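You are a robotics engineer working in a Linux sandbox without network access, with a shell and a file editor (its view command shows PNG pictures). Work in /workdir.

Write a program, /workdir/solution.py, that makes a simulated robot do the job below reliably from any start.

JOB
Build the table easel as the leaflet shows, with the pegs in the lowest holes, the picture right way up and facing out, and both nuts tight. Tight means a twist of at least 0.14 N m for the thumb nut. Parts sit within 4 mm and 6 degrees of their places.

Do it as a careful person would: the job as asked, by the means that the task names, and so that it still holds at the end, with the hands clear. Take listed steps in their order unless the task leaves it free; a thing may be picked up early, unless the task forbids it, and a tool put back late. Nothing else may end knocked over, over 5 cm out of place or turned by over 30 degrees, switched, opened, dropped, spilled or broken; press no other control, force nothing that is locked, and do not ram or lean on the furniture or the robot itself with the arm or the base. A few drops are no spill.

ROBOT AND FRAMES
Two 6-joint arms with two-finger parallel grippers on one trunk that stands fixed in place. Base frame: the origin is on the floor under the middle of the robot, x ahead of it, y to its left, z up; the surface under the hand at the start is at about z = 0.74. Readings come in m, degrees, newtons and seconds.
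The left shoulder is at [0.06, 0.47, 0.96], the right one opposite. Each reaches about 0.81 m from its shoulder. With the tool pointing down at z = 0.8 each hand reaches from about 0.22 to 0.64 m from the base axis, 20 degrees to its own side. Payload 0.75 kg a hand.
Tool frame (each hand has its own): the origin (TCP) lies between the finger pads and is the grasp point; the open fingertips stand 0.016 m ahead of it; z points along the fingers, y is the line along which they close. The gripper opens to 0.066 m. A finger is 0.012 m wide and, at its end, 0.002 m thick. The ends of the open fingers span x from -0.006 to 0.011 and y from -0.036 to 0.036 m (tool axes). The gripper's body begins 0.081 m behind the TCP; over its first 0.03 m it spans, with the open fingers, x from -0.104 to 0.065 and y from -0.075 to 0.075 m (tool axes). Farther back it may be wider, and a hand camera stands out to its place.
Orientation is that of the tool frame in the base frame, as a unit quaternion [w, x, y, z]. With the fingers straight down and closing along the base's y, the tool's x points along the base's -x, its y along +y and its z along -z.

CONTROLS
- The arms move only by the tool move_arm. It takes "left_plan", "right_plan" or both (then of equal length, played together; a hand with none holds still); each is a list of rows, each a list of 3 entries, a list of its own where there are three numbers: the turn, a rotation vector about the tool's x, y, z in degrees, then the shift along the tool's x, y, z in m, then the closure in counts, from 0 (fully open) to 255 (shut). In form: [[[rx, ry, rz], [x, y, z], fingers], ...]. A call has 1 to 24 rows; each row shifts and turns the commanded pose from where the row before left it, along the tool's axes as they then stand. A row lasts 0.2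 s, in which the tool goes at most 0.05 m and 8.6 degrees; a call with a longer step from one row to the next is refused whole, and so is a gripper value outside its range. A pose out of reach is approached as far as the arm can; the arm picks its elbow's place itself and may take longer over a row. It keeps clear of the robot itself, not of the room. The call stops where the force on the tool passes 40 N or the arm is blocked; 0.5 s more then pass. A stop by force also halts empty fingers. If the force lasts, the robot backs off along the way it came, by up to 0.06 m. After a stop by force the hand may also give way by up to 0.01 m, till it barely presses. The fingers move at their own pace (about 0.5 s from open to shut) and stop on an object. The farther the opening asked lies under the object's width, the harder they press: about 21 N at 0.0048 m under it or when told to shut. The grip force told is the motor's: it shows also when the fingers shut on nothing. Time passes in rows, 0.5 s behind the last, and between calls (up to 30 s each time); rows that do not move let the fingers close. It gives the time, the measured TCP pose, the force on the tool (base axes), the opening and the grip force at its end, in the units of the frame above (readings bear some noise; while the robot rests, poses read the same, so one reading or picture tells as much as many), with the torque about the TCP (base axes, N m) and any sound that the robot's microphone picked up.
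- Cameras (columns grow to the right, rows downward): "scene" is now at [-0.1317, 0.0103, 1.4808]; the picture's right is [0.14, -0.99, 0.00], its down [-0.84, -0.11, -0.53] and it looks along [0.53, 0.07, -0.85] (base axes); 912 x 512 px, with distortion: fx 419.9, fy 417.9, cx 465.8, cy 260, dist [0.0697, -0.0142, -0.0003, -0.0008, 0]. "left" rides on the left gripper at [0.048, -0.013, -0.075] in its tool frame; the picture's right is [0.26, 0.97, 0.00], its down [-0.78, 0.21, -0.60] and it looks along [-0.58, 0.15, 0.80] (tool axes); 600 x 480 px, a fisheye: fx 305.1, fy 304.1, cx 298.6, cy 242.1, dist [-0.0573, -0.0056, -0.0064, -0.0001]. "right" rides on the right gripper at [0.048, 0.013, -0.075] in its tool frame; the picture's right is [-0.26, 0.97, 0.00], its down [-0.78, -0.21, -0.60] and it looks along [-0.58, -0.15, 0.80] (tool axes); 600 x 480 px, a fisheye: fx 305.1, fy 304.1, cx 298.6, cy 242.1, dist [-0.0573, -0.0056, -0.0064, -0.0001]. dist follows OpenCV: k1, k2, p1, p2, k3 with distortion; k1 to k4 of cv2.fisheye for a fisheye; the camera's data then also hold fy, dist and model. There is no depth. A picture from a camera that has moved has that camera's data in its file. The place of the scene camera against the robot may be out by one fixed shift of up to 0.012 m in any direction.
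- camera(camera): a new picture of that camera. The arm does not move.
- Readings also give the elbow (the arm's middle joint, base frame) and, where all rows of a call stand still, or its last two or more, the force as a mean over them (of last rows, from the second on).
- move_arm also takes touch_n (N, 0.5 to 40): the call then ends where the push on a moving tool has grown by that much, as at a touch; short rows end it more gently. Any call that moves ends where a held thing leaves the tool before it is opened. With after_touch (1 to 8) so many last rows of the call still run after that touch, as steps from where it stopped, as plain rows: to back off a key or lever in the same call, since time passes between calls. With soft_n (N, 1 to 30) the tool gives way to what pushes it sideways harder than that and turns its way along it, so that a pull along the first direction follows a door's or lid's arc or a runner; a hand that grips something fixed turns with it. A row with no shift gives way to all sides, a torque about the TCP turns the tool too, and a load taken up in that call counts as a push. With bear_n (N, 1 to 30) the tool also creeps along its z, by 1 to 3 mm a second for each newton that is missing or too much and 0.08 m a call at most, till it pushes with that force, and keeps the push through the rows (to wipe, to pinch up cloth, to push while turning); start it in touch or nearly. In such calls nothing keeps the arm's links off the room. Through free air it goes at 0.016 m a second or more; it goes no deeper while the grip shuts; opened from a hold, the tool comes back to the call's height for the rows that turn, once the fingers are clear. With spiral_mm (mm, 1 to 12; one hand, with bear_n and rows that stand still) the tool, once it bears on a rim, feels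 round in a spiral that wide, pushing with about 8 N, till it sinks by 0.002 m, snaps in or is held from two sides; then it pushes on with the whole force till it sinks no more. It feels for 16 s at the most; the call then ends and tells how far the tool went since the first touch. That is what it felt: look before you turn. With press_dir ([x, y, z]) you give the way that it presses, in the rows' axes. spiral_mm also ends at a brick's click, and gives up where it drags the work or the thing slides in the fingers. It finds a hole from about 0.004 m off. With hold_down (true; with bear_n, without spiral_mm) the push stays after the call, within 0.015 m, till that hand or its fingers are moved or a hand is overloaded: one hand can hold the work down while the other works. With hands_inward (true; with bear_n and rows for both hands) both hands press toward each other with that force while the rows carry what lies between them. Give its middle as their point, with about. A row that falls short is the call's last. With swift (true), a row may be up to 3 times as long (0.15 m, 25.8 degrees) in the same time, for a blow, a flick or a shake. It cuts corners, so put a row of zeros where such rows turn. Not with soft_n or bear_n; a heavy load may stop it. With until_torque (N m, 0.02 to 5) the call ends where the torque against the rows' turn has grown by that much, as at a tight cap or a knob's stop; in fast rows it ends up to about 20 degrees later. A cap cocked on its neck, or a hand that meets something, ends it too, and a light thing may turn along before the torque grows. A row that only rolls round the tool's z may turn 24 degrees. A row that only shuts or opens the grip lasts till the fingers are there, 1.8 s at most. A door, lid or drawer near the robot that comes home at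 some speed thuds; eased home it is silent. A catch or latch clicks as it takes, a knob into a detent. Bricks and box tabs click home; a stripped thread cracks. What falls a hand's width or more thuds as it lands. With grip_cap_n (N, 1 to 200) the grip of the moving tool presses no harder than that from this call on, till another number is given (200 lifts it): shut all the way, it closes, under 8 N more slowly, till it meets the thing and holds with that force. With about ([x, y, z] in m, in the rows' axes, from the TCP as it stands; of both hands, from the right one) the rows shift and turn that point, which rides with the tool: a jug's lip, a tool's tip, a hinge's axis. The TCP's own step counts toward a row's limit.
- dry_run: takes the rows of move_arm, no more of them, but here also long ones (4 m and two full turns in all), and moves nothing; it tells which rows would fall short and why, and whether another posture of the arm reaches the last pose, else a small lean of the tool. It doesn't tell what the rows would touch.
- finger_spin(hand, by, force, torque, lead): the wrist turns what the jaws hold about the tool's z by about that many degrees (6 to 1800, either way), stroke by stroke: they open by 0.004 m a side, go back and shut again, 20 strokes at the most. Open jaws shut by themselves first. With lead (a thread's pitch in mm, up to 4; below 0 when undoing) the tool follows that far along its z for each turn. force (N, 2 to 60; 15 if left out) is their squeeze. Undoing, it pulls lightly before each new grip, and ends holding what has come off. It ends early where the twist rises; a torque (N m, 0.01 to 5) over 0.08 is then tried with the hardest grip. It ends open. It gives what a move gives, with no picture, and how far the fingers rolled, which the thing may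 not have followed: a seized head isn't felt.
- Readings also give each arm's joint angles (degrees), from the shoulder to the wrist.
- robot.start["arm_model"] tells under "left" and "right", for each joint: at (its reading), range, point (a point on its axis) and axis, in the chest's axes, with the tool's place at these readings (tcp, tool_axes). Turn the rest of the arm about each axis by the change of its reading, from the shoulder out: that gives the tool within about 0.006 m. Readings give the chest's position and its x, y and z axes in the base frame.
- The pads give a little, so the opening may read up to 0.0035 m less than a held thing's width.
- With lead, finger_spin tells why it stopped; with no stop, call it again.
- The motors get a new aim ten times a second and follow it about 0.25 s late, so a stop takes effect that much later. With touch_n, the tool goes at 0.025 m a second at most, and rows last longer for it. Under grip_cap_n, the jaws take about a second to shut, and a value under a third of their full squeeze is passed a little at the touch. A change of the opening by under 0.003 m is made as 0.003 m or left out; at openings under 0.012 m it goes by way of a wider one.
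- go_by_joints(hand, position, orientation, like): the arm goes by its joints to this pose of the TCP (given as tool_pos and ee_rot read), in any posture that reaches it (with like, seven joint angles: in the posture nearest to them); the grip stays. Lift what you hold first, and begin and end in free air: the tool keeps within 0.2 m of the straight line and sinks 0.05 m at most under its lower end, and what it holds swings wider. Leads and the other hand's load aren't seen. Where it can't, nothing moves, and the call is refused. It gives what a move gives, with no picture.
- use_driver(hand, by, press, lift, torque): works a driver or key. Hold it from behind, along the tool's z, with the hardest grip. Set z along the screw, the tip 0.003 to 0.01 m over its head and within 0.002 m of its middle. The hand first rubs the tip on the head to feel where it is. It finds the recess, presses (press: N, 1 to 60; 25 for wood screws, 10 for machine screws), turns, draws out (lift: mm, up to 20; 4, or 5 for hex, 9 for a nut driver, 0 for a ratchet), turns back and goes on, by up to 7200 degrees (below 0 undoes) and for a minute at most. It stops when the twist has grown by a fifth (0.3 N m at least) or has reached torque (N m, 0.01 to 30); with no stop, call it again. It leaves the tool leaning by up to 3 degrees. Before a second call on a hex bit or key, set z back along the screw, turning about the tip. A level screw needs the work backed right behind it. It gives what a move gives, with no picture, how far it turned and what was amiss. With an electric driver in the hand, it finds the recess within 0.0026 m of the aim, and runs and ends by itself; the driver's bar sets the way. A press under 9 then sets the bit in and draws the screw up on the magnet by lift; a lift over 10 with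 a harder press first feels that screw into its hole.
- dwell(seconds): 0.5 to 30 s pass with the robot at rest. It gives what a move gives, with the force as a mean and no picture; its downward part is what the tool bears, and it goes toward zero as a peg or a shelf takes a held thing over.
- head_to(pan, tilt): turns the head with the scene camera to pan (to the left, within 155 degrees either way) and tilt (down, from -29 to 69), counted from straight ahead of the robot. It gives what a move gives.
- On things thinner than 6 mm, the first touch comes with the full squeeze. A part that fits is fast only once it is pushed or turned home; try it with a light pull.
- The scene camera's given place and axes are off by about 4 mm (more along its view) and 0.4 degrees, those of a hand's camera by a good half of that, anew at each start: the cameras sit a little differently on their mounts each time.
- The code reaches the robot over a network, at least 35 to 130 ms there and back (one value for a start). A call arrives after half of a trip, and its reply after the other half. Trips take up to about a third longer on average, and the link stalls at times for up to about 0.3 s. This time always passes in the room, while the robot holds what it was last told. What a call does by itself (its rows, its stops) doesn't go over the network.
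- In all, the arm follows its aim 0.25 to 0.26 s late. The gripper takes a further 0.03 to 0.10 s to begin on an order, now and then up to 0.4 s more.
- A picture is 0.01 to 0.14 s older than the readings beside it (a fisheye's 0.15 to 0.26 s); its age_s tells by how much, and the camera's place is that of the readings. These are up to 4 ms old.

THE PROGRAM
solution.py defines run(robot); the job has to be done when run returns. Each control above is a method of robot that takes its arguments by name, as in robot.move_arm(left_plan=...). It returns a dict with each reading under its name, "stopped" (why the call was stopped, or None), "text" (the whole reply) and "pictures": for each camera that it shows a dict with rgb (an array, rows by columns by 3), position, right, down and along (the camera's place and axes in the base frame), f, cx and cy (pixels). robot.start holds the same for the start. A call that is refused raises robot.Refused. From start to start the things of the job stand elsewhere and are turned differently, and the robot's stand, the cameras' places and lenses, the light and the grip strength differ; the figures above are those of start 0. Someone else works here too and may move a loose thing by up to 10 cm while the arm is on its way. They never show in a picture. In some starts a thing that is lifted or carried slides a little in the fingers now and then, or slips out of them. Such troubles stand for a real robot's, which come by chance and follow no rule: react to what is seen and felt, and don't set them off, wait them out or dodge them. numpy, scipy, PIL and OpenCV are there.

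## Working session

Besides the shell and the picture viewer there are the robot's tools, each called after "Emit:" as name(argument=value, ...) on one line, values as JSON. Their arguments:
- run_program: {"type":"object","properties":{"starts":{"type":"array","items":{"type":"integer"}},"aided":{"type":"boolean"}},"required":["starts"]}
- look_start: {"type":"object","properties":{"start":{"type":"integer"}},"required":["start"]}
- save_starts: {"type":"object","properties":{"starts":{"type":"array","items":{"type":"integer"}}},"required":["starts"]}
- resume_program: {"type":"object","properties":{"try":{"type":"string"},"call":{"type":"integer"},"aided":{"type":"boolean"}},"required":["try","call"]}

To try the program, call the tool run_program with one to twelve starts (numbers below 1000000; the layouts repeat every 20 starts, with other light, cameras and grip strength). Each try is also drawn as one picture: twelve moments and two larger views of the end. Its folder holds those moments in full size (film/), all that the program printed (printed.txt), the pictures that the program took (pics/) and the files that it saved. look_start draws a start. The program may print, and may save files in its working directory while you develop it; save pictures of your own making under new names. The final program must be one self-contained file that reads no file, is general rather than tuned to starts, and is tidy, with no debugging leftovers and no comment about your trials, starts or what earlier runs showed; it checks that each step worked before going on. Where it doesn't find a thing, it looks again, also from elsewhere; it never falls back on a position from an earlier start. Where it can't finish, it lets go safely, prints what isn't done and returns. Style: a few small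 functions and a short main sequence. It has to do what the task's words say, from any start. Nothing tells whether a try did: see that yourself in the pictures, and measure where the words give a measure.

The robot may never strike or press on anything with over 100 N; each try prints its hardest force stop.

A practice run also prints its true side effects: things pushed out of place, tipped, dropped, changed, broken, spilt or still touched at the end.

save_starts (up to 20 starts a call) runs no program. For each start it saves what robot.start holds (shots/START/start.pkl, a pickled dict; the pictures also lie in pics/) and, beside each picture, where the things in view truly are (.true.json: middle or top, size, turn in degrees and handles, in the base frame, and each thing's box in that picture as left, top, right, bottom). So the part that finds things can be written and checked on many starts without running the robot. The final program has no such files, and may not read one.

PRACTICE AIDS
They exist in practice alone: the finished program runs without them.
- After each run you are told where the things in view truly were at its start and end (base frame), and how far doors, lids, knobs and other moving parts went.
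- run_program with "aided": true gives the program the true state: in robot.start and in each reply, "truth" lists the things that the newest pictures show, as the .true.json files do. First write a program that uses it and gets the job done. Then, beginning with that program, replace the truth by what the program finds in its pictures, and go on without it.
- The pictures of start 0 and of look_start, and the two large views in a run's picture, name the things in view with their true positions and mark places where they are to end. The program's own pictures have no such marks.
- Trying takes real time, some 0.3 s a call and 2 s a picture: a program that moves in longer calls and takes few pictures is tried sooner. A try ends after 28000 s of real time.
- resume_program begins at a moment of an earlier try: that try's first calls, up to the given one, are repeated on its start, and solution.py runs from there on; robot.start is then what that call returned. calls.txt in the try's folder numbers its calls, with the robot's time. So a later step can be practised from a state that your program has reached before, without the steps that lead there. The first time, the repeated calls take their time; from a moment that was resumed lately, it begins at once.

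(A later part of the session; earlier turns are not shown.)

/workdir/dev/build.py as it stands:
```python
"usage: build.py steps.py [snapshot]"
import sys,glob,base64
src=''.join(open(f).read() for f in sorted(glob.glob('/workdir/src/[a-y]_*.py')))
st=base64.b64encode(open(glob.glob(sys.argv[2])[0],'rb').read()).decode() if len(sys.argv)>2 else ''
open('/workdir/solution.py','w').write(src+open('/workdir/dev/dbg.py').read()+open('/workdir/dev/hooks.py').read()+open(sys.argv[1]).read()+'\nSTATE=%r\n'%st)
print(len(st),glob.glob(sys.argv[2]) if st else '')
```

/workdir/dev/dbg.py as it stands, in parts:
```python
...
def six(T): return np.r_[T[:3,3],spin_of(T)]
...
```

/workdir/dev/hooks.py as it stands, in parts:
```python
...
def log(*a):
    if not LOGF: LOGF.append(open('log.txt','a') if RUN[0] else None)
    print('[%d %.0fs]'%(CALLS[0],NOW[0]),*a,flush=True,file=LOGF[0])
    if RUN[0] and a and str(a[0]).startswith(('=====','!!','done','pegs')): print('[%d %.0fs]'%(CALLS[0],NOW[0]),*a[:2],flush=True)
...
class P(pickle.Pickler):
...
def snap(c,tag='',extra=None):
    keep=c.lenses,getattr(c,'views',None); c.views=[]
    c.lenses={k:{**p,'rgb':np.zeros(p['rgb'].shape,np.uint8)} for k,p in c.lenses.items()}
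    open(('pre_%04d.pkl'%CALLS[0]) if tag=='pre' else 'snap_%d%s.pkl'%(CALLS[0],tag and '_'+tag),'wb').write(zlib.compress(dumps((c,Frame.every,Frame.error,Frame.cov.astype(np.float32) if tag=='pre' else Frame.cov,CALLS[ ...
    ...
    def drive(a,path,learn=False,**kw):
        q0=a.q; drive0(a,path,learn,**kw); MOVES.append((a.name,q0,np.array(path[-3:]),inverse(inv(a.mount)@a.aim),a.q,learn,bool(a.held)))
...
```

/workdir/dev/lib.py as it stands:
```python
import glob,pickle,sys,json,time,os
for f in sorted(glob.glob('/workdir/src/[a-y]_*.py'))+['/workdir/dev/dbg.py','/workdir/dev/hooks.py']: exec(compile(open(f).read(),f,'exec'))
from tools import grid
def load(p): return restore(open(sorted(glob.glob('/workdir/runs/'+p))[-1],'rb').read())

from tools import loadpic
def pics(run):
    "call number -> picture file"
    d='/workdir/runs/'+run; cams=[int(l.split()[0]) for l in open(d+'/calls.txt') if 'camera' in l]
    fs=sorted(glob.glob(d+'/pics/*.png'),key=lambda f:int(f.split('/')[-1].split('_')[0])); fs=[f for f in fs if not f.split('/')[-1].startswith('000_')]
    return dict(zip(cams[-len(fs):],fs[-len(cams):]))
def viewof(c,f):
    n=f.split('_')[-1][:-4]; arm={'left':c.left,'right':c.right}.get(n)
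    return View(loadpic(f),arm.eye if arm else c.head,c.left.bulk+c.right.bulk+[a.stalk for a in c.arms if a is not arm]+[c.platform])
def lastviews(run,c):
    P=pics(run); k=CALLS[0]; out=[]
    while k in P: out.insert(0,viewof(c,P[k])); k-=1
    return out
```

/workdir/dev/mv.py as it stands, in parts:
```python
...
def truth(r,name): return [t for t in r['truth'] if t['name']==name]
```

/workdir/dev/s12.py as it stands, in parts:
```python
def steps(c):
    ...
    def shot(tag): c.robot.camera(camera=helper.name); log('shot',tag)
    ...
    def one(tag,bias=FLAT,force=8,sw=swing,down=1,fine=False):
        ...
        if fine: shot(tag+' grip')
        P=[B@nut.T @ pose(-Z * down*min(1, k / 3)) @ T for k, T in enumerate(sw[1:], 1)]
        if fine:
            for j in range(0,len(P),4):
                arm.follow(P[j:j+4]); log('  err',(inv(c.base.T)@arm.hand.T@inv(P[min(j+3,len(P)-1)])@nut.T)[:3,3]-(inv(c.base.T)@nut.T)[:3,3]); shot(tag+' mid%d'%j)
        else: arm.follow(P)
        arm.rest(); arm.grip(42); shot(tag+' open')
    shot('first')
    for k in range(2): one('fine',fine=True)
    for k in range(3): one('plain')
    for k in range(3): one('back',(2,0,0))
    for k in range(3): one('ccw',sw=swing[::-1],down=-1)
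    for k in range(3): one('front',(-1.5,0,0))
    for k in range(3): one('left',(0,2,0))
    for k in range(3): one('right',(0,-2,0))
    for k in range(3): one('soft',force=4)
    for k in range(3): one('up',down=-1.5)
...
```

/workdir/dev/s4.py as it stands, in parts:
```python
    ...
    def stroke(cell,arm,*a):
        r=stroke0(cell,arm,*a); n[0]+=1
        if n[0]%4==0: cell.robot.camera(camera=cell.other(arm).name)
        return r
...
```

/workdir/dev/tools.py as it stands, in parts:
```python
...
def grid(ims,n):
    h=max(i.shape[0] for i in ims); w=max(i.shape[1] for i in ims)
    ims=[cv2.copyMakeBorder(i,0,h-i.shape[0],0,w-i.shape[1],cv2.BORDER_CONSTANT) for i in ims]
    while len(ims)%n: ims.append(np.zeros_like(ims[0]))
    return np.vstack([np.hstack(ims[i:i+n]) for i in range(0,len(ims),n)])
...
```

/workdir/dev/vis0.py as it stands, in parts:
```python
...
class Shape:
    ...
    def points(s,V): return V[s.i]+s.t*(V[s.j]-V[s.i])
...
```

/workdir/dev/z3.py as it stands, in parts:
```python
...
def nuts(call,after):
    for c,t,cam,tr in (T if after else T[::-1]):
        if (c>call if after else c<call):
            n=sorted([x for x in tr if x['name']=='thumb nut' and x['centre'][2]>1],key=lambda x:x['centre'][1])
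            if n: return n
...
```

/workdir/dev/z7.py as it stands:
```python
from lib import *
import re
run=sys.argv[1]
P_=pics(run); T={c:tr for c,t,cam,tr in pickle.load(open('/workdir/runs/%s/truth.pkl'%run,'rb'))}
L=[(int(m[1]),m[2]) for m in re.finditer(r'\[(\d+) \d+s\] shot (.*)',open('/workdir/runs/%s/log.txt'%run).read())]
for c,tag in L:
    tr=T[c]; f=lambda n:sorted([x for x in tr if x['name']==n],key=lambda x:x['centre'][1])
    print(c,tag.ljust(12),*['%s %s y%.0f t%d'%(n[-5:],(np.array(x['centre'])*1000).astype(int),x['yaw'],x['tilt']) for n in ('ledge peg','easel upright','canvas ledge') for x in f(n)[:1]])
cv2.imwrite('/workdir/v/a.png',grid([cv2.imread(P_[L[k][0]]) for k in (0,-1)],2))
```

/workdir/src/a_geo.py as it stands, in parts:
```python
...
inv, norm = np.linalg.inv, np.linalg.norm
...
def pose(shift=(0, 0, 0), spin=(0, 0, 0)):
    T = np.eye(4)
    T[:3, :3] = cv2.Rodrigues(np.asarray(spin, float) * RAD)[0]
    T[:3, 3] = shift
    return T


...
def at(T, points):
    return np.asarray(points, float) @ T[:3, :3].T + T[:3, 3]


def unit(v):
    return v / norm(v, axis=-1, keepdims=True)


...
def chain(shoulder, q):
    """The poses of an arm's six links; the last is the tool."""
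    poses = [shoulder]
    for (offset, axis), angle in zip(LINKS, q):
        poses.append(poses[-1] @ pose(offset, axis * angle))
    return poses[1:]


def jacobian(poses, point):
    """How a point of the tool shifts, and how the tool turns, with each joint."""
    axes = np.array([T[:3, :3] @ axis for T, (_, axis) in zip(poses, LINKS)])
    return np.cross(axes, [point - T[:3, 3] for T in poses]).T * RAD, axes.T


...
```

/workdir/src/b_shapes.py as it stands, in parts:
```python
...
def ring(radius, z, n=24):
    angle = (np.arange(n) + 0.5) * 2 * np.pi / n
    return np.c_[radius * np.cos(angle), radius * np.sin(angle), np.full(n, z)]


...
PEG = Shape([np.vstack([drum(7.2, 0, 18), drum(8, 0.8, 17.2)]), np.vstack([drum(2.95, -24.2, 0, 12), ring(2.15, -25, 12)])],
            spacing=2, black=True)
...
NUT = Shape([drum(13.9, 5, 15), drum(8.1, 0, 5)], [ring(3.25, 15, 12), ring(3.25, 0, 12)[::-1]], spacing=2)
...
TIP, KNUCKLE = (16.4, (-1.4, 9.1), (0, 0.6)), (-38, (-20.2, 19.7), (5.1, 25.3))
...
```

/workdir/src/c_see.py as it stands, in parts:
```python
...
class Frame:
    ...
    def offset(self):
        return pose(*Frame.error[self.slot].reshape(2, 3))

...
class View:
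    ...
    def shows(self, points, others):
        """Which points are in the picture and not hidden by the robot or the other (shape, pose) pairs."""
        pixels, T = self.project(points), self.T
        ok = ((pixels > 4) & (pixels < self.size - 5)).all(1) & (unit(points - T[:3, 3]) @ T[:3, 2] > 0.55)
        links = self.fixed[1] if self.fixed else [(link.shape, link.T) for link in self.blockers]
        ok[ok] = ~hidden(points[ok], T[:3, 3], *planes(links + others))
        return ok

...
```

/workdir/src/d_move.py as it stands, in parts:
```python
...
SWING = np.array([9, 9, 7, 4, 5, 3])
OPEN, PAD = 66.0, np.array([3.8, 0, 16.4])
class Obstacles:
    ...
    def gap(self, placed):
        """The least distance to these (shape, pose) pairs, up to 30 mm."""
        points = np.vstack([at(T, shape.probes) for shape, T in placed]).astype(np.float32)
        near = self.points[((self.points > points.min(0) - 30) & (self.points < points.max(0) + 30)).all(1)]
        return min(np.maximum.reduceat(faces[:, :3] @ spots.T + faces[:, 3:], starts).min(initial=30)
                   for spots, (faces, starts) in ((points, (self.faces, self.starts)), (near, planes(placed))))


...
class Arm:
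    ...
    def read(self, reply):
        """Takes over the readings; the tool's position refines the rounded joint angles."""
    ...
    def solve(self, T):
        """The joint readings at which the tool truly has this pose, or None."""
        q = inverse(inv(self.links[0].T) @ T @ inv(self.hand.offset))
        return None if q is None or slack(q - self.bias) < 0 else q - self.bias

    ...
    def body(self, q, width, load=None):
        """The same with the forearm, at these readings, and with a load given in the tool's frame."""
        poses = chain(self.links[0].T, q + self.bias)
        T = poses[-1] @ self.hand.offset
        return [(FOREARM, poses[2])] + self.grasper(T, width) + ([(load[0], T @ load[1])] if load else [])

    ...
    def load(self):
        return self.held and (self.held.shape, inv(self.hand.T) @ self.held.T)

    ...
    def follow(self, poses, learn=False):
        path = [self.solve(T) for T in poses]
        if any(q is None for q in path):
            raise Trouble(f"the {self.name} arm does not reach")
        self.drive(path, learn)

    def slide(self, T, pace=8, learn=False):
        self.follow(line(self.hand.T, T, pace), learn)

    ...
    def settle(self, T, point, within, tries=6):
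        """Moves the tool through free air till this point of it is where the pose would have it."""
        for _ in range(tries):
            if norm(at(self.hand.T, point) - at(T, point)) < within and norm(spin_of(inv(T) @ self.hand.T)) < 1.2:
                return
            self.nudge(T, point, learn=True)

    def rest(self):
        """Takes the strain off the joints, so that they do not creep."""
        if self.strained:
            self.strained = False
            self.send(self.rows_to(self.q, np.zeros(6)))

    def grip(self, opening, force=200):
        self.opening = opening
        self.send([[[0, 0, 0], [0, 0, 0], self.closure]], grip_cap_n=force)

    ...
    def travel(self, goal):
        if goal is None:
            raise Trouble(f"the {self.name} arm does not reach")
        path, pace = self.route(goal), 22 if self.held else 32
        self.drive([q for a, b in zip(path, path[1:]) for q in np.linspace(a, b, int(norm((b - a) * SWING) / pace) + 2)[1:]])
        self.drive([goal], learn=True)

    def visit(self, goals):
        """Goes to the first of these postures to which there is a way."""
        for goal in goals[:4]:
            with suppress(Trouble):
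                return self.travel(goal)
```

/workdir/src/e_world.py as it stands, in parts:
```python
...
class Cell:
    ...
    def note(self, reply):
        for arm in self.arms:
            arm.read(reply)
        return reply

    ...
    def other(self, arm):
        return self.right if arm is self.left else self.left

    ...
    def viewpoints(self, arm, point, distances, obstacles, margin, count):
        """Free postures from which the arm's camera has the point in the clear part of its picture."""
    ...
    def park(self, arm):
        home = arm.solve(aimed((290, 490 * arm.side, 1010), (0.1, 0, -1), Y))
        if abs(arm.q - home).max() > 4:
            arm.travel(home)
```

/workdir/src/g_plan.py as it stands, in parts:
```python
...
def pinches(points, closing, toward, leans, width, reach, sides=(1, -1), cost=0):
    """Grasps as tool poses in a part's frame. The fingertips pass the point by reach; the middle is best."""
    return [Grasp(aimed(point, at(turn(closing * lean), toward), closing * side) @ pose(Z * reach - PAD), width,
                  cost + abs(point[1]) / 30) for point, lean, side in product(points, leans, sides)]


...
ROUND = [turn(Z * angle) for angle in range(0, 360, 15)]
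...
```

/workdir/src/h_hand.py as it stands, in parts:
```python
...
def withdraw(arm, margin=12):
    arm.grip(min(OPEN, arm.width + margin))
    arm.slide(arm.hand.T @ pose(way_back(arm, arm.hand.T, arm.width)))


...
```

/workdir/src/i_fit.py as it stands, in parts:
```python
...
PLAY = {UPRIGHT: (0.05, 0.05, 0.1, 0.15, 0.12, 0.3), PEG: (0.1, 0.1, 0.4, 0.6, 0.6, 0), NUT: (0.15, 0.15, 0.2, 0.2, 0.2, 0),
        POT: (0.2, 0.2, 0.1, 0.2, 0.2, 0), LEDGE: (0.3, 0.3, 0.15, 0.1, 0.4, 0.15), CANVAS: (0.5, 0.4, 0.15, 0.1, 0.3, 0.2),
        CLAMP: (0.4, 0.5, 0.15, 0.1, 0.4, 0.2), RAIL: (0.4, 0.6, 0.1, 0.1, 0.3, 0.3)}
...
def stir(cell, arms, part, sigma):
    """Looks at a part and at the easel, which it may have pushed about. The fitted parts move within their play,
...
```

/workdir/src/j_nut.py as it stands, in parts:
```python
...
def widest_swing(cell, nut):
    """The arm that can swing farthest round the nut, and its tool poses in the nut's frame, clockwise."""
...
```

View /workdir/v/a.png

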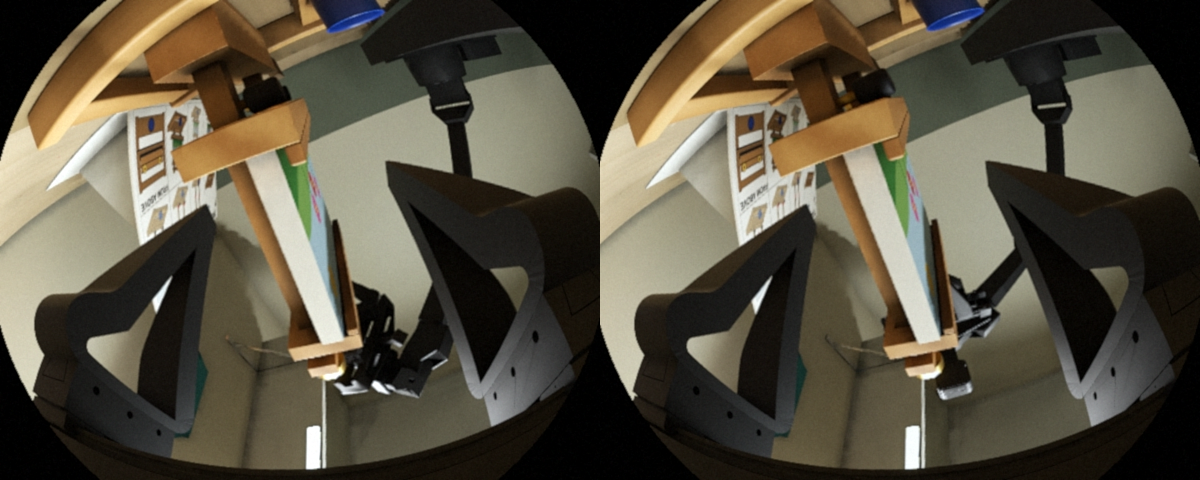

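```bash
cd /workdir/dev; export OMP_NUM_THREADS=1; cat > z8.py <<'E'
from lib import *
import re
run=sys.argv[1]; P_=pics(run)
L=[(int(m[1]),int(m[2]),m[3]) for m in re.finditer(r'\[(\d+) (\d+)s\] shot (.*)',open('/workdir/runs/%s/log.txt'%run).read())]
g=lambda c:cv2.GaussianBlur(cv2.imread(P_[c]).astype(np.float32).mean(2)**0.7,(0,0),.8)
ims=[g(c) for c,_,_ in L]
def track(x0,y0,x1,y1):
    m=np.zeros(ims[0].shape,np.uint8); out=[]; W=np.eye(2,3,dtype=np.float32); W[:,2]=x0,y0
    t=ims[0][y0:y1,x0:x1]
    for im in ims:
        try: _,W=cv2.findTransformECC(t,im,W,cv2.MOTION_TRANSLATION,(3,50,1e-5),None,1)
        except cv2.error: pass
        out.append(W[:,2]-(x0,y0))
    return np.array(out)
k=160/305; e=np.array([.91,-.42])
peg,up,led=track(258,66,286,92)@e*k,track(190,70,240,104)@e*k,track(285,92,318,135)@e*k*.72
for (c,t,tag),a,b,d in zip(L,peg,up,led): print(c,t,tag.ljust(12),'peg %.2f up %.2f ledge %.2f'%(a,b,d))
cv2.imwrite('/workdir/v/a.png',grid([cv2.resize((255*(cv2.imread(P_[L[k][0]])[20:180,170:330]/255.)**.6).astype(np.uint8),None,fx=4,fy=4,interpolation=cv2.INTER_CUBIC) for k in (0,len(L)//2,-1)],3))
E
python z8.py 027_start0
```

```text
1119 1911 first        peg 0.00 up 0.00 ledge 0.00
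1129 1919 fine before  peg 0.21 up 0.33 ledge 0.15
1131 1921 fine grip    peg 0.20 up 0.30 ledge 0.12
1133 1923 fine mid0    peg 0.23 up 0.36 ledge 0.19
1135 1925 fine mid4    peg 0.28 up 0.40 ledge 0.20
1137 1926 fine mid8    peg 0.34 up 0.46 ledge 0.29
1139 1928 fine mid12   peg 0.29 up 0.36 ledge 0.10
1141 1930 fine mid16   peg 0.32 up 0.35 ledge 0.16
1143 1932 fine mid20   peg 0.33 up 0.33 ledge 0.14
1146 1934 fine open    peg 0.37 up 0.35 ledge 0.21
1155 1946 fine before  peg 0.33 up 0.42 ledge 0.20
1157 1948 fine grip    peg 0.33 up 0.40 ledge 0.18
1159 1950 fine mid0    peg 0.29 up 0.34 ledge 0.11
1161 1952 fine mid4    peg 0.34 up 0.38 ledge 0.20
1163 1954 fine mid8    peg 0.33 up 0.46 ledge 0.30
1165 1956 fine mid12   peg 0.32 up 0.29 ledge 0.14
1167 1957 fine mid16   peg 0.28 up 0.21 ledge 0.08
1169 1959 fine mid20   peg 0.33 up 0.22 ledge 0.09
1172 1961 fine open    peg 0.39 up 0.32 ledge 0.22
1186 1984 plain open   peg 0.43 up 0.22 ledge 0.19
1202 2008 plain open   peg 0.45 up 0.23 ledge 0.15
1215 2031 plain open   peg 0.47 up 0.22 ledge 0.13
1232 2056 back open    peg 0.49 up 0.29 ledge 0.11
1246 2080 back open    peg 0.51 up 0.29 ledge 0.16
1260 2102 back open    peg 0.43 up 0.25 ledge 0.14
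1271 2117 ccw open     peg 0.38 up 0.23 ledge 0.10
1286 2141 ccw open     peg 0.39 up 0.23 ledge 0.08
1298 2163 ccw open     peg 0.33 up 0.22 ledge 0.06
1310 2179 front open   peg 0.40 up 0.11 ledge 0.07
1326 2203 front open   peg 0.37 up 0.11 ledge 0.12
1340 2226 front open   peg 0.42 up 0.07 ledge 0.13
1353 2247 left open    peg 0.35 up 0.10 ledge 0.14
1370 2273 left open    peg 0.38 up 0.19 ledge 0.18
1385 2297 left open    peg 0.40 up 0.19 ledge 0.18
1398 2319 right open   peg 0.34 up 0.16 ledge 0.30
1411 2342 right open   peg 0.22 up 0.13 ledge 0.24
1425 2365 right open   peg 0.15 up 0.04 ledge 0.25
1438 2388 soft open    peg 0.15 up 0.04 ledge 0.18
1452 2411 soft open    peg 0.08 up 0.01 ledge 0.00
1467 2435 soft open    peg 0.04 up 0.04 ledge -0.07
1484 2461 up open      peg -0.03 up 0.03 ledge -0.16
1499 2484 up open      peg -0.08 up -0.01 ledge -0.30
1512 2506 up open      peg -0.06 up 0.08 ledge -0.23
```

View /workdir/v/a.png

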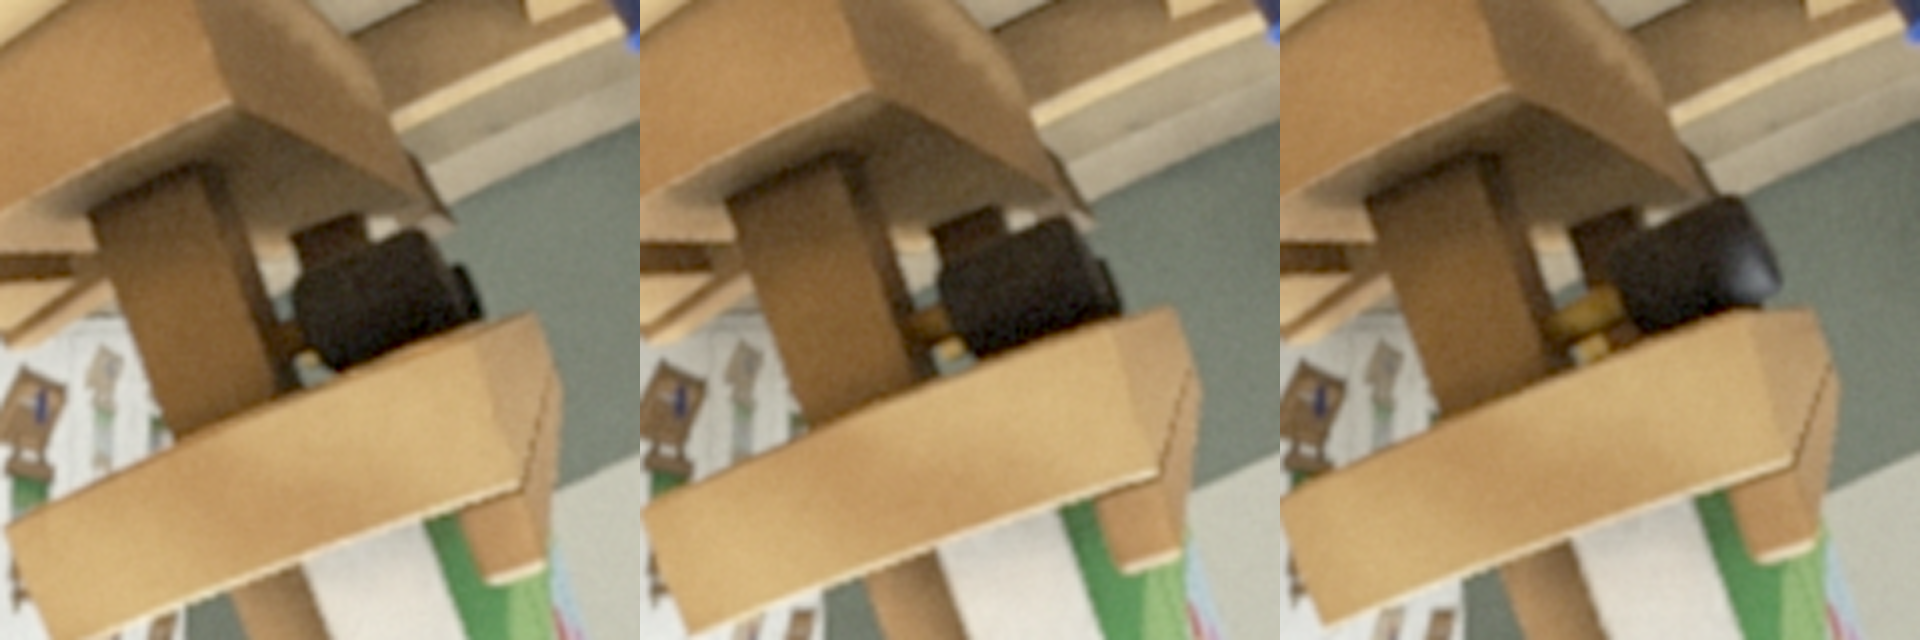

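```bash
cd /workdir/dev; export OMP_NUM_THREADS=1; cat > z8.py <<'E'
from lib import *
import re
run=sys.argv[1]; P_=pics(run)
L=[(int(m[1]),int(m[2]),m[3]) for m in re.finditer(r'\[(\d+) (\d+)s\] shot (.*)',open('/workdir/runs/%s/log.txt'%run).read())]
e=np.array([.91,-.42]); n=np.array([.42,.91]); rows=[]
for c,t,tag in L:
    im=cv2.imread(P_[c]).astype(np.float32)
    s=np.arange(-30,60,.1); row=[]
    for o,ws in ((np.array([243.,103]),(-2,0,2)),(np.array([243.,103]),(-12,-11,-10,-9))):
        row.append(np.mean([cv2.remap(im,(o+s[:,None]*e+w*n)[None].astype(np.float32),None,cv2.INTER_CUBIC)[0] for w in ws],0))
    rows.append(np.vstack(row))
times=np.array([l[1] for l in L]); tt=np.arange(times[0],times[-1],0.7)
img=np.array(rows)[np.abs(tt[:,None]-times).argmin(1)]
img=(255*(img.clip(0)/160).clip(0,1)**.6).astype(np.uint8)
for c,t,tag in L:
    if 'open' in tag: cv2.putText(img,tag[:5],(4,int((t-times[0])/.7)),0,.5,(0,255,0),1)
cv2.imwrite('/workdir/v/a.png',img)
E
python z8.py 027_start0
```

```text
(no output)
```

View /workdir/v/a.png

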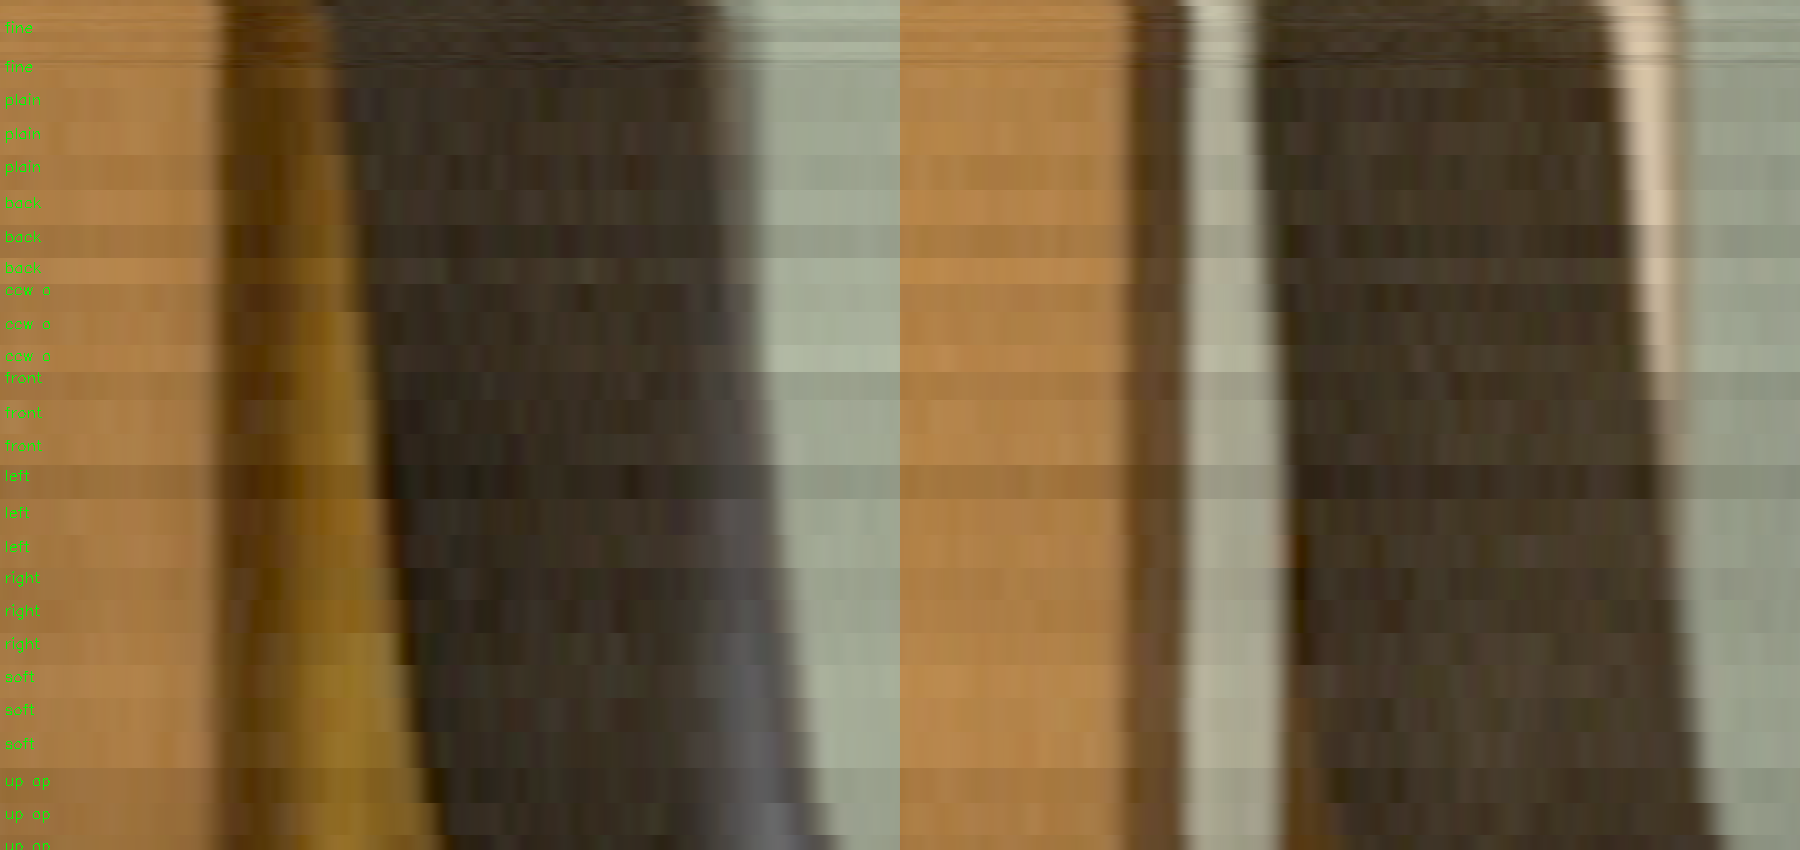

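```bash
cd /workdir/dev; python - <<'E'
s=open('s12.py').read()
i=s.index("    for k in range(2): one('fine'"); 
s=s[:i]+"""    for k in range(8): c.robot.dwell(seconds=30); shot('dwell open')
    for k in range(2): one('plain')
    for k in range(4): c.robot.dwell(seconds=30); shot('dwell open')
    log('done')
"""
open('s13.py','w').write(s)
E
python build.py s13.py '../runs/026_start0/snap_1099_nut1.pkl'
```

```text
494708 ['../runs/026_start0/snap_1099_nut1.pkl']
```

Emit:
resume_program(try="026_start0", call=1099, aided=true)

```text
start 0: the program ran to its end; ended at 2322 s after 72 calls; force stops 0; side effects: none; picture: runs/028_start0/film.png
truly, at the start (base frame, m): easel upright middle [0.328, 0.215, 0.769], turned -90.0 degrees; ledge peg middle [0.378, 0.393, 0.777], turned -90.0 degrees; easel upright middle [0.328, 0.265, 0.769], turned -90.0 degrees; ledge peg middle [0.378, 0.337, 0.777], turned -90.0 degrees; canvas ledge middle [0.243, -0.215, 0.761], turned -90.0 degrees; flower canvas middle [0.464, -0.215, 0.812], turned -90.0 degrees; canvas clamp bar middle [0.327, -0.215, 0.762], turned -90.0 degrees; easel head rail middle [0.369, -0.235, 0.76], turned 92.0 degrees; blue dipper pot middle [0.445, 0.326, 0.772], turned 108.0 degrees; thumb nut middle [0.315, 0.319, 0.756], turned 177.0 degrees; thumb nut middle [0.325, 0.414, 0.756], turned 87.0 degrees; easel base middle [0.369, 0.05, 0.776], turned -90.0 degrees; easel work board middle [0.339, 0.05, 0.764], turned -90.0 degrees; easel leaflet middle [0.629, 0.321, 0.873], turned -95.0 degrees; blue tray middle [0.599, -0.135, 0.752], turned -90.0 degrees
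truly, at the end (base frame, m): easel upright middle [0.401, -0.01, 0.897], turned 90.0 degrees; ledge peg middle [0.385, 0.11, 0.83], turned -63.0 degrees; easel upright middle [0.401, 0.109, 0.897], turned 90.0 degrees; ledge peg middle [0.379, -0.011, 0.83], turned -86.0 degrees; canvas ledge middle [0.384, 0.05, 0.85], turned -90.0 degrees; flower canvas middle [0.388, 0.05, 0.917], turned -90.0 degrees; canvas clamp bar middle [0.406, 0.049, 0.983], turned -90.0 degrees; easel head rail middle [0.42, 0.05, 1.016], turned -90.0 degrees; blue dipper pot middle [0.29, 0.049, 0.779], turned 63.0 degrees; thumb nut middle [0.422, 0.108, 1.035], turned -165.0 degrees; thumb nut middle [0.421, -0.011, 1.029], turned -18.0 degrees; easel base middle [0.37, 0.05, 0.776], turned -90.0 degrees; easel work board middle [0.339, 0.05, 0.764], turned -90.0 degrees; blue tray middle [0.599, -0.135, 0.752], turned -90.0 degrees; easel leaflet middle [0.629, 0.321, 0.873], turned -95.0 degrees
[1171 2322s] done
```

```bash
cd /workdir/dev; export OMP_NUM_THREADS=1; python z7.py 028_start0; python z8.py 028_start0
```

```text
1118 first        e peg [380 -10 830] y-86 t85 right [401 -10 897] y90 t8 ledge [384  50 850] y-90 t8
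1120 dwell open   e peg [380 -10 830] y-86 t85 right [401 -10 897] y90 t8 ledge [384  50 850] y-90 t8
1122 dwell open   e peg [380 -10 830] y-86 t85 right [401 -10 897] y90 t8 ledge [384  50 850] y-90 t8
1124 dwell open   e peg [380 -10 830] y-86 t85 right [401 -10 897] y90 t8 ledge [384  50 850] y-90 t8
1126 dwell open   e peg [380 -10 830] y-86 t85 right [401 -10 897] y90 t8 ledge [384  50 850] y-90 t8
1128 dwell open   e peg [380 -10 830] y-86 t85 right [401 -10 897] y90 t8 ledge [384  50 850] y-90 t8
1130 dwell open   e peg [380 -10 830] y-86 t85 right [401 -10 897] y90 t8 ledge [384  50 850] y-90 t8
1132 dwell open   e peg [380 -10 830] y-86 t85 right [401 -10 897] y90 t8 ledge [384  50 850] y-90 t8
1134 dwell open   e peg [380 -10 830] y-86 t85 right [401 -10 897] y90 t8 ledge [384  50 850] y-90 t8
1150 plain open   e peg [379 -11 830] y-86 t85 right [401 -10 897] y90 t8 ledge [384  50 850] y-90 t8
1163 plain open   e peg [379 -11 830] y-86 t85 right [401 -10 897] y90 t9 ledge [384  50 850] y-90 t9
1165 dwell open   e peg [379 -11 830] y-86 t85 right [401 -10 897] y90 t9 ledge [384  50 850] y-90 t9
1167 dwell open   e peg [379 -11 830] y-86 t85 right [401 -10 897] y90 t9 ledge [384  50 850] y-90 t9
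1169 dwell open   e peg [379 -11 830] y-86 t85 right [401 -10 897] y90 t9 ledge [384  50 850] y-90 t9
1171 dwell open   e peg [379 -11 830] y-86 t85 right [401 -10 897] y90 t9 ledge [384  50 850] y-90 t9
```

View /workdir/v/a.png

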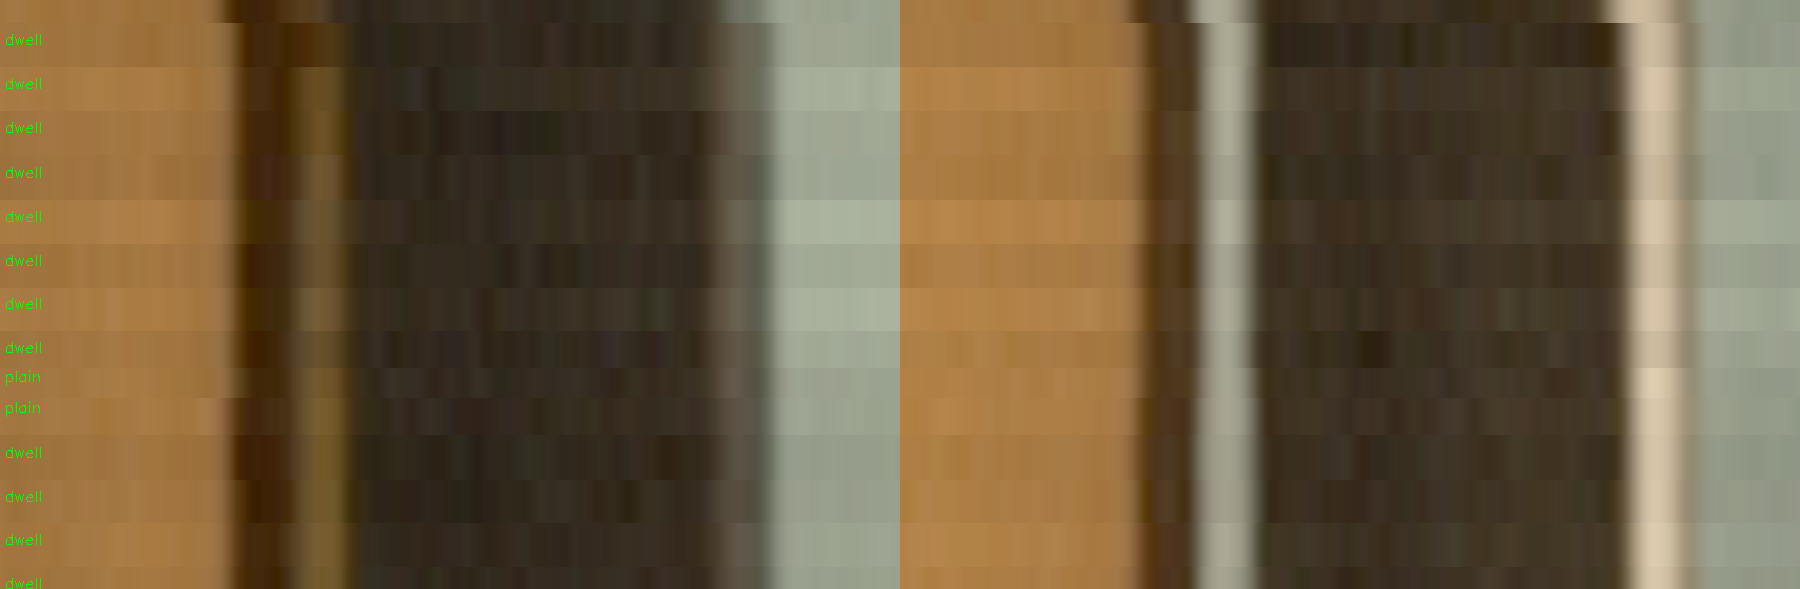

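```bash
cd /workdir/dev; export OMP_NUM_THREADS=1; cat > z9.py <<'E'
import pickle,sys,numpy as np,re,glob,os
for d in sorted(glob.glob('/workdir/runs/02[56]_start*')):
    if not os.path.exists(d+'/truth.pkl') or not os.path.exists(d+'/log.txt'): continue
    T=pickle.load(open(d+'/truth.pkl','rb')); txt=open(d+'/log.txt').read(); marks={m[2]:int(m[1]) for m in re.finditer(r'\[(\d+) \d+s\] (?:===== )(\w+)',txt)}
    if 'nut0' not in marks: continue
    print(d[-11:],[ (m[1],m[2]) for m in re.finditer(r'plan (peg\d) \S+ (.*)',txt)][-2:])
    for lo,hi,tag in ((marks['rail'],marks['nut0']+60,'before'),(marks.get('nut1',0)+150,99999,'late')):
        R={}
        for call,t,cam,tr in T:
            if lo<call<hi:
                b=[x for x in tr if x['name']=='easel base']
                if not b: continue
                b=np.array(b[0]['centre'])
                for x in tr:
                    if x['name'] in('ledge peg','easel upright','canvas ledge','flower canvas','canvas clamp bar'):
                        k=x['name'][-6:]+(('L' if x['centre'][1]>b[1] else 'R') if x['name'][-3:] in('peg','ght') else '')
                        R.setdefault(k,[]).append((*(np.array(x['centre'])-b)*1000,x['yaw'],x['tilt']))
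        print('  ',tag.ljust(6),*['%s %s'%(k,','.join('%.0f'%u for u in np.median(v,0))) for k,v in sorted(R.items())],sep=' | ')
E
python z9.py
```

```text
/026_start0 [('peg0', "[('left', array([-4.,  0., 10.]), array([-1. ,  0. , -0.3]))]"), ('peg1', "[('left', array([-3.,  2., 10.]), array([-0.8,  0.5, -0.3]))]")]
   | before |  ledge 13,0,74,-90,8 | canvas 17,1,141,-90,8 | ge pegL 15,60,54,-67,85 | ge pegR 14,-60,54,-88,85 | mp bar 34,0,207,-90,8 | prightL 30,60,122,90,8 | prightR 30,-60,122,90,8
   | late   |  ledge 14,0,74,-90,9 | canvas 19,1,141,-90,9 | ge pegL 15,59,54,-64,84 | ge pegR 8,-61,54,-85,86 | mp bar 37,0,206,-90,9 | prightL 32,60,121,90,9 | prightR 32,-60,121,90,9
/026_start1 [('peg0', "[('left', array([-3.,  1.,  9.]), array([-0.8,  0.2, -0.5]))]"), ('peg1', "[('left', array([-4.,  1., 10.]), array([-0.9,  0.2, -0.3]))]")]
   | before |  ledge 14,1,74,-87,6 | canvas 17,3,142,93,9 | ge pegL 13,61,54,-76,84 | ge pegR 18,-59,54,-82,85 | mp bar 35,2,207,-87,9 | prightL 28,62,121,93,8 | prightR 34,-58,121,-87,8
   | late   |  ledge 15,1,74,-87,9 | canvas 19,3,141,93,9 | ge pegL 13,61,54,-76,84 | ge pegR 10,-59,54,-84,85 | mp bar 37,2,207,-87,9 | prightL 29,61,121,93,9 | prightR 35,-58,121,-87,9
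026_start13 [('peg0', "[('left', array([-3.,  0.,  8.]), array([-0.7,  0. , -0.7]))]"), ('peg1', "[('left', array([-3., -3., 10.]), array([-0.7, -0.7, -0.3]))]")]
   | before |  ledge 13,0,74,-89,5 | canvas 16,0,142,-89,11 | ge pegL 15,60,54,-88,85 | ge pegR 16,-60,54,-83,85 | mp bar 36,0,207,-89,11 | prightL 31,60,121,90,8 | prightR 32,-60,121,-90,9
   | late   |  ledge 13,0,74,-90,6 | canvas 17,0,142,-90,10 | ge pegL 14,60,54,-87,84 | ge pegR 16,-59,54,-82,84 | mp bar 36,0,207,-90,10 | prightL 32,60,121,90,9 | prightR 32,-60,121,-90,9
026_start14 [('peg0', "[('left', array([-4., -2.,  9.]), array([-0.9, -0.5,  0.2])), ('right', array([-1.,  1.,  7.]), array([-0.1,  0.2, -1. ]))]"), ('peg1', "[('left', array([-3.,  2., 10.]), array([-0.8,  0.5, -0.3]))]")]
   | before |  ledge 14,1,74,-86,8 | canvas 17,2,141,-86,9 | ge pegL 11,61,54,70,85 | ge pegR 19,-59,54,-65,85 | mp bar 35,3,207,-86,9 | prightL 27,62,122,94,8 | prightR 35,-58,121,94,9
   | late   |  ledge 14,1,74,-87,9 | canvas 19,2,141,-87,9 | ge pegL 12,61,54,67,84 | ge pegR 10,-58,54,-74,86 | mp bar 37,2,206,-87,9 | prightL 28,62,121,94,9 | prightR 35,-57,121,94,9
026_start17 [('peg0', "[('left', array([-3.,  1.,  9.]), array([-0.8,  0.2, -0.5]))]"), ('peg1', "[('left', array([-4.,  1., 10.]), array([-0.9,  0.2, -0.3]))]")]
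   | before |  ledge 14,0,74,-90,6 | canvas 17,-1,142,-91,10 | ge pegL 16,60,54,-65,85 | ge pegR 15,-60,54,-85,85 | mp bar 37,0,207,-91,10 | prightL 32,60,121,90,9 | prightR 31,-60,121,-91,9
   | late   |  ledge 15,0,74,-91,9 | canvas 19,-2,141,-91,9 | ge pegL 13,61,54,-63,84 | ge pegR 11,-60,54,-86,85 | mp bar 37,0,207,-90,9 | prightL 33,60,121,90,9 | prightR 32,-60,121,-90,9
/026_start2 [('peg0', "[('left', array([-3.,  0.,  8.]), array([-0.7,  0. , -0.7]))]"), ('peg1', "[('left', array([-4.,  1., 10.]), array([-0.9,  0.2, -0.3]))]")]
   | before |  ledge 13,1,74,-89,5 | canvas 15,-1,142,-90,10 | ge pegL 14,60,54,-69,85 | ge pegR 16,-60,54,-85,85 | mp bar 34,1,207,-89,10 | prightL 30,60,122,91,8 | prightR 31,-60,122,-89,8
   | late   |  ledge 14,0,74,-90,9 | canvas 18,-1,142,-90,9 | ge pegL 14,60,54,-60,84 | ge pegR 16,-60,54,-85,85 | mp bar 37,0,207,-90,9 | prightL 32,59,121,90,9 | prightR 32,-60,121,-90,9
/026_start5 [('peg0', "[('left', array([-3.,  0.,  8.]), array([-0.7,  0. , -0.7]))]"), ('peg1', "[('left', array([-4.,  0., 10.]), array([-1. ,  0. , -0.3]))]")]
   | before |  ledge 14,2,74,-81,9 | canvas 18,3,141,-81,9 | ge pegL 6,62,54,-76,85 | ge pegR 24,-57,54,-76,85 | mp bar 36,6,207,-81,9 | prightL 22,65,121,99,9 | prightR 40,-54,121,-81,9
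   | late   |  ledge 13,3,74,-82,9 | canvas 18,3,141,-82,9 | ge pegL 7,62,54,-78,85 | ge pegR 13,-58,54,-80,86 | mp bar 36,5,206,-82,9 | prightL 23,64,121,98,9 | prightR 39,-54,121,-82,9
/026_start7 [('peg0', "[('left', array([-3.,  0.,  8.]), array([-0.7,  0. , -0.7]))]"), ('peg1', "[('left', array([-3.,  1.,  9.]), array([-0.8,  0.2, -0.5]))]")]
   | before |  ledge 14,1,74,-90,8 | canvas 18,2,141,-90,8 | ge pegL 15,60,54,-66,85 | ge pegR 15,-60,54,-84,85 | mp bar 36,0,207,-89,8 | prightL 31,61,121,90,8 | prightR 32,-59,121,-90,9
   | late   |  ledge 14,0,74,-90,9 | canvas 19,0,141,-90,9 | ge pegL 15,60,54,-65,84 | ge pegR 6,-60,54,-87,86 | mp bar 37,0,206,-90,9 | prightL 32,60,121,90,9 | prightR 32,-60,121,-90,9
```

```bash
cd /workdir/dev; cat > s14.py <<'E'
def orbit(arm,q,point,shifts):
    poses = chain(arm.mount, q)
    shift, spin = jacobian(poses, at(poses[-1], point))
    J = np.delete(np.vstack([shift, spin * 0.3]), 1, 1)
    return q + np.insert(np.pad(shifts,((0,0),(0,3))) @ np.linalg.pinv(J).T, 1, 0, axis=1)
def cranker(cell,arm,nut):
    obstacles=cell.obstacles(arm,nut); opts=[]
    for g in pinches([Z*15],Y,-Z,range(18,61,6),0,0):
        corner=min((np.array([x,0,TIP[0]]) for x in TIP[1]),key=lambda p:at(g.T,p)[2])
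        for S in ROUND:
            T=nut.T@S@pose(Z*15-at(g.T,corner))@g.T; q=arm.solve(T)
            if q is not None and arm.solve(pose(Z*25)@T) is not None:
                qs=orbit(arm,q,corner,ring(8,-4,8)@nut.T[:3,:3].T)
                if min(map(slack,qs))>2 and obstacles.gap(arm.body(q,0)[:3])>20: opts.append((norm(np.ptp(qs,axis=0)*SWING)+40/min(map(slack,qs)),inv(nut.T)@T,corner,q,np.ptp(qs,axis=0)))
    o=min(opts,key=lambda o:o[0]); log('cranker',len(opts),o[0],o[1][:3,2],o[2:]); return o[1:3]
def steps(c):
    nut=c.nuts[1]; peg=c.pegs[0]; peg.shape=PEG
    arm,swing=widest_swing(c,nut); helper=c.other(arm)
    c.park(helper); arm.grip(42)
    arm.travel(arm.solve(nut.T @ swing[0] @ pose(-Z * 25)))
    stir(c,[arm],nut,PLAY[NUT])
    point=at(peg.T,Z*18)
    swept=[p for T in swing[::3] for p in arm.body(arm.solve(nut.T@T),OPEN)]
    ch=c.viewpoints(helper,point,(95,170),c.obstacles(helper,also=swept),14,150)
    others=[(b.shape,b.T) for b in c.scene if b is not peg]
    def score(v):
        d=point-v.T[:3,3]
        return v.shows(at(peg.T,PEG.points[PEG.points[:,2]>8]),others).mean()*abs(unit(d)[1])**2/norm(d)
    ch.sort(key=lambda x:-score(x[1])); helper.grip(OPEN); helper.visit([q for q,_ in ch]); helper.rest()
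    stir(c,c.arms,nut,PLAY[NUT])
    def true(cam):
        r=c.robot.camera(camera=cam); n=sorted([x for x in r['truth'] if x['name']=='thumb nut'],key=lambda x:-x['centre'][1])[:1]
        return [(x['centre'],x['yaw']) for x in n],[(x['centre'],x['yaw']) for x in r['truth'] if x['name']=='easel base']
    def shot(tag): t=true(helper.name); log('shot',tag); log('true',t)
    arm.settle(nut.T @ swing[0], PAD, 2); shot('first open')
    for k in range(3): stroke(c,arm,nut,swing,8)
    shot('strokes open')
    withdraw(arm,0); arm.grip(0)
    T,corner=cranker(c,arm,nut)
    arm.travel(arm.solve(nut.T@pose(Z*20)@T))
    for press,turns in ((3,1),(3,1),(2,1),(4,1),(3,2),(3,1),(3,1)):
        stir(c,[arm],nut,PLAY[NUT]); h=offset(c,nut)[2,3]
        arm.settle(nut.T@pose(Z*4)@T,corner,1); arm.rest()
        q=arm.q; here=at(arm.hand.T,corner); k=np.arange(16*turns+1)
        pts=np.c_[8*np.cos(k*np.pi/8),-8*np.sin(k*np.pi/8),15-press-k/16]
        pts=np.vstack([pts[0]+Z*(press+3),pts[0]+Z*press,pts])
        qs=orbit(arm,q,corner,at(nut.T,pts)-here)
        step=4 if press!=3 or h>5.5 else 99
        for j in range(0,len(qs),step):
            arm.drive(qs[j:j+step]); p=at(inv(nut.T)@arm.hand.T,corner); log('   tip',p,'want',pts[min(j+step,len(qs))-1],'r %.1f'%norm(p[:2]))
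        arm.drive(orbit(arm,q,corner,at(nut.T,[pts[-1]+Z*(press+5)])-here))
        log('crank',press,turns,'h %.2f'%h,true(arm.name)); shot('crank open')
    snap(c,'cranked')
    arm.slide(pose(Z*20)@arm.hand.T); arm.grip(42)
    sw=swing[8:15]
    arm.travel(arm.solve(nut.T @ sw[0] @ pose(-Z * 25)))
    for k in range(5):
        stir(c,[arm],nut,PLAY[NUT]); arm.settle(nut.T@sw[0],PAD,1); arm.rest()
        if k: arm.grip(0,200)
        for T in sw[1:]:
            arm.follow([nut.T@T]); r=c.robot.dwell(seconds=0.5); c.note(r)
            log('  tau',arm.torque@arm.hand.T[:3,:3],'axis %.2f'%(arm.torque@nut.T[:3,2]),'lag',six(inv(nut.T)@arm.hand.T@inv(T)),'w %.1f'%arm.width,true(arm.name))
        arm.rest(); arm.grip(42); log('hard',k,sw[0][2,2],true(arm.name)); shot('hard open')
        arm.follow([nut.T@T for T in sw[::-1]])
    log('done')
E
python build.py s14.py '../runs/026_start0/snap_1099_nut1.pkl'
```

```text
494708 ['../runs/026_start0/snap_1099_nut1.pkl']
```

Emit:
resume_program(try="026_start0", call=1099, aided=true)

```text
start 0: the program ran to its end; ended at 2232 s after 327 calls; force stops 0; side effects: none; picture: runs/029_start0/film.png
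truly, at the start (base frame, m): easel upright middle [0.328, 0.215, 0.769], turned -90.0 degrees; ledge peg middle [0.378, 0.393, 0.777], turned -90.0 degrees; easel upright middle [0.328, 0.265, 0.769], turned -90.0 degrees; ledge peg middle [0.378, 0.337, 0.777], turned -90.0 degrees; canvas ledge middle [0.243, -0.215, 0.761], turned -90.0 degrees; flower canvas middle [0.464, -0.215, 0.812], turned -90.0 degrees; canvas clamp bar middle [0.327, -0.215, 0.762], turned -90.0 degrees; easel head rail middle [0.369, -0.235, 0.76], turned 92.0 degrees; blue dipper pot middle [0.445, 0.326, 0.772], turned 108.0 degrees; thumb nut middle [0.315, 0.319, 0.756], turned 177.0 degrees; thumb nut middle [0.325, 0.414, 0.756], turned 87.0 degrees; easel base middle [0.369, 0.05, 0.776], turned -90.0 degrees; easel work board middle [0.339, 0.05, 0.764], turned -90.0 degrees; easel leaflet middle [0.629, 0.321, 0.873], turned -95.0 degrees; blue tray middle [0.599, -0.135, 0.752], turned -90.0 degrees
truly, at the end (base frame, m): easel upright middle [0.401, -0.01, 0.897], turned 90.0 degrees; ledge peg middle [0.385, 0.11, 0.83], turned -66.0 degrees; easel upright middle [0.401, 0.11, 0.897], turned 90.0 degrees; ledge peg middle [0.377, -0.011, 0.83], turned -86.0 degrees; canvas ledge middle [0.384, 0.05, 0.85], turned -90.0 degrees; flower canvas middle [0.389, 0.051, 0.917], turned -90.0 degrees; canvas clamp bar middle [0.406, 0.05, 0.982], turned -90.0 degrees; easel head rail middle [0.421, 0.05, 1.016], turned -90.0 degrees; blue dipper pot middle [0.29, 0.05, 0.779], turned 63.0 degrees; thumb nut middle [0.423, 0.109, 1.034], turned -40.0 degrees; thumb nut middle [0.422, -0.01, 1.029], turned -18.0 degrees; easel base middle [0.37, 0.05, 0.776], turned -90.0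 degrees; easel work board middle [0.339, 0.05, 0.764], turned -90.0 degrees; blue tray middle [0.599, -0.135, 0.752], turned -90.0 degrees; easel leaflet middle [0.629, 0.321, 0.873], turned -95.0 degrees
[1426 2232s] done
```

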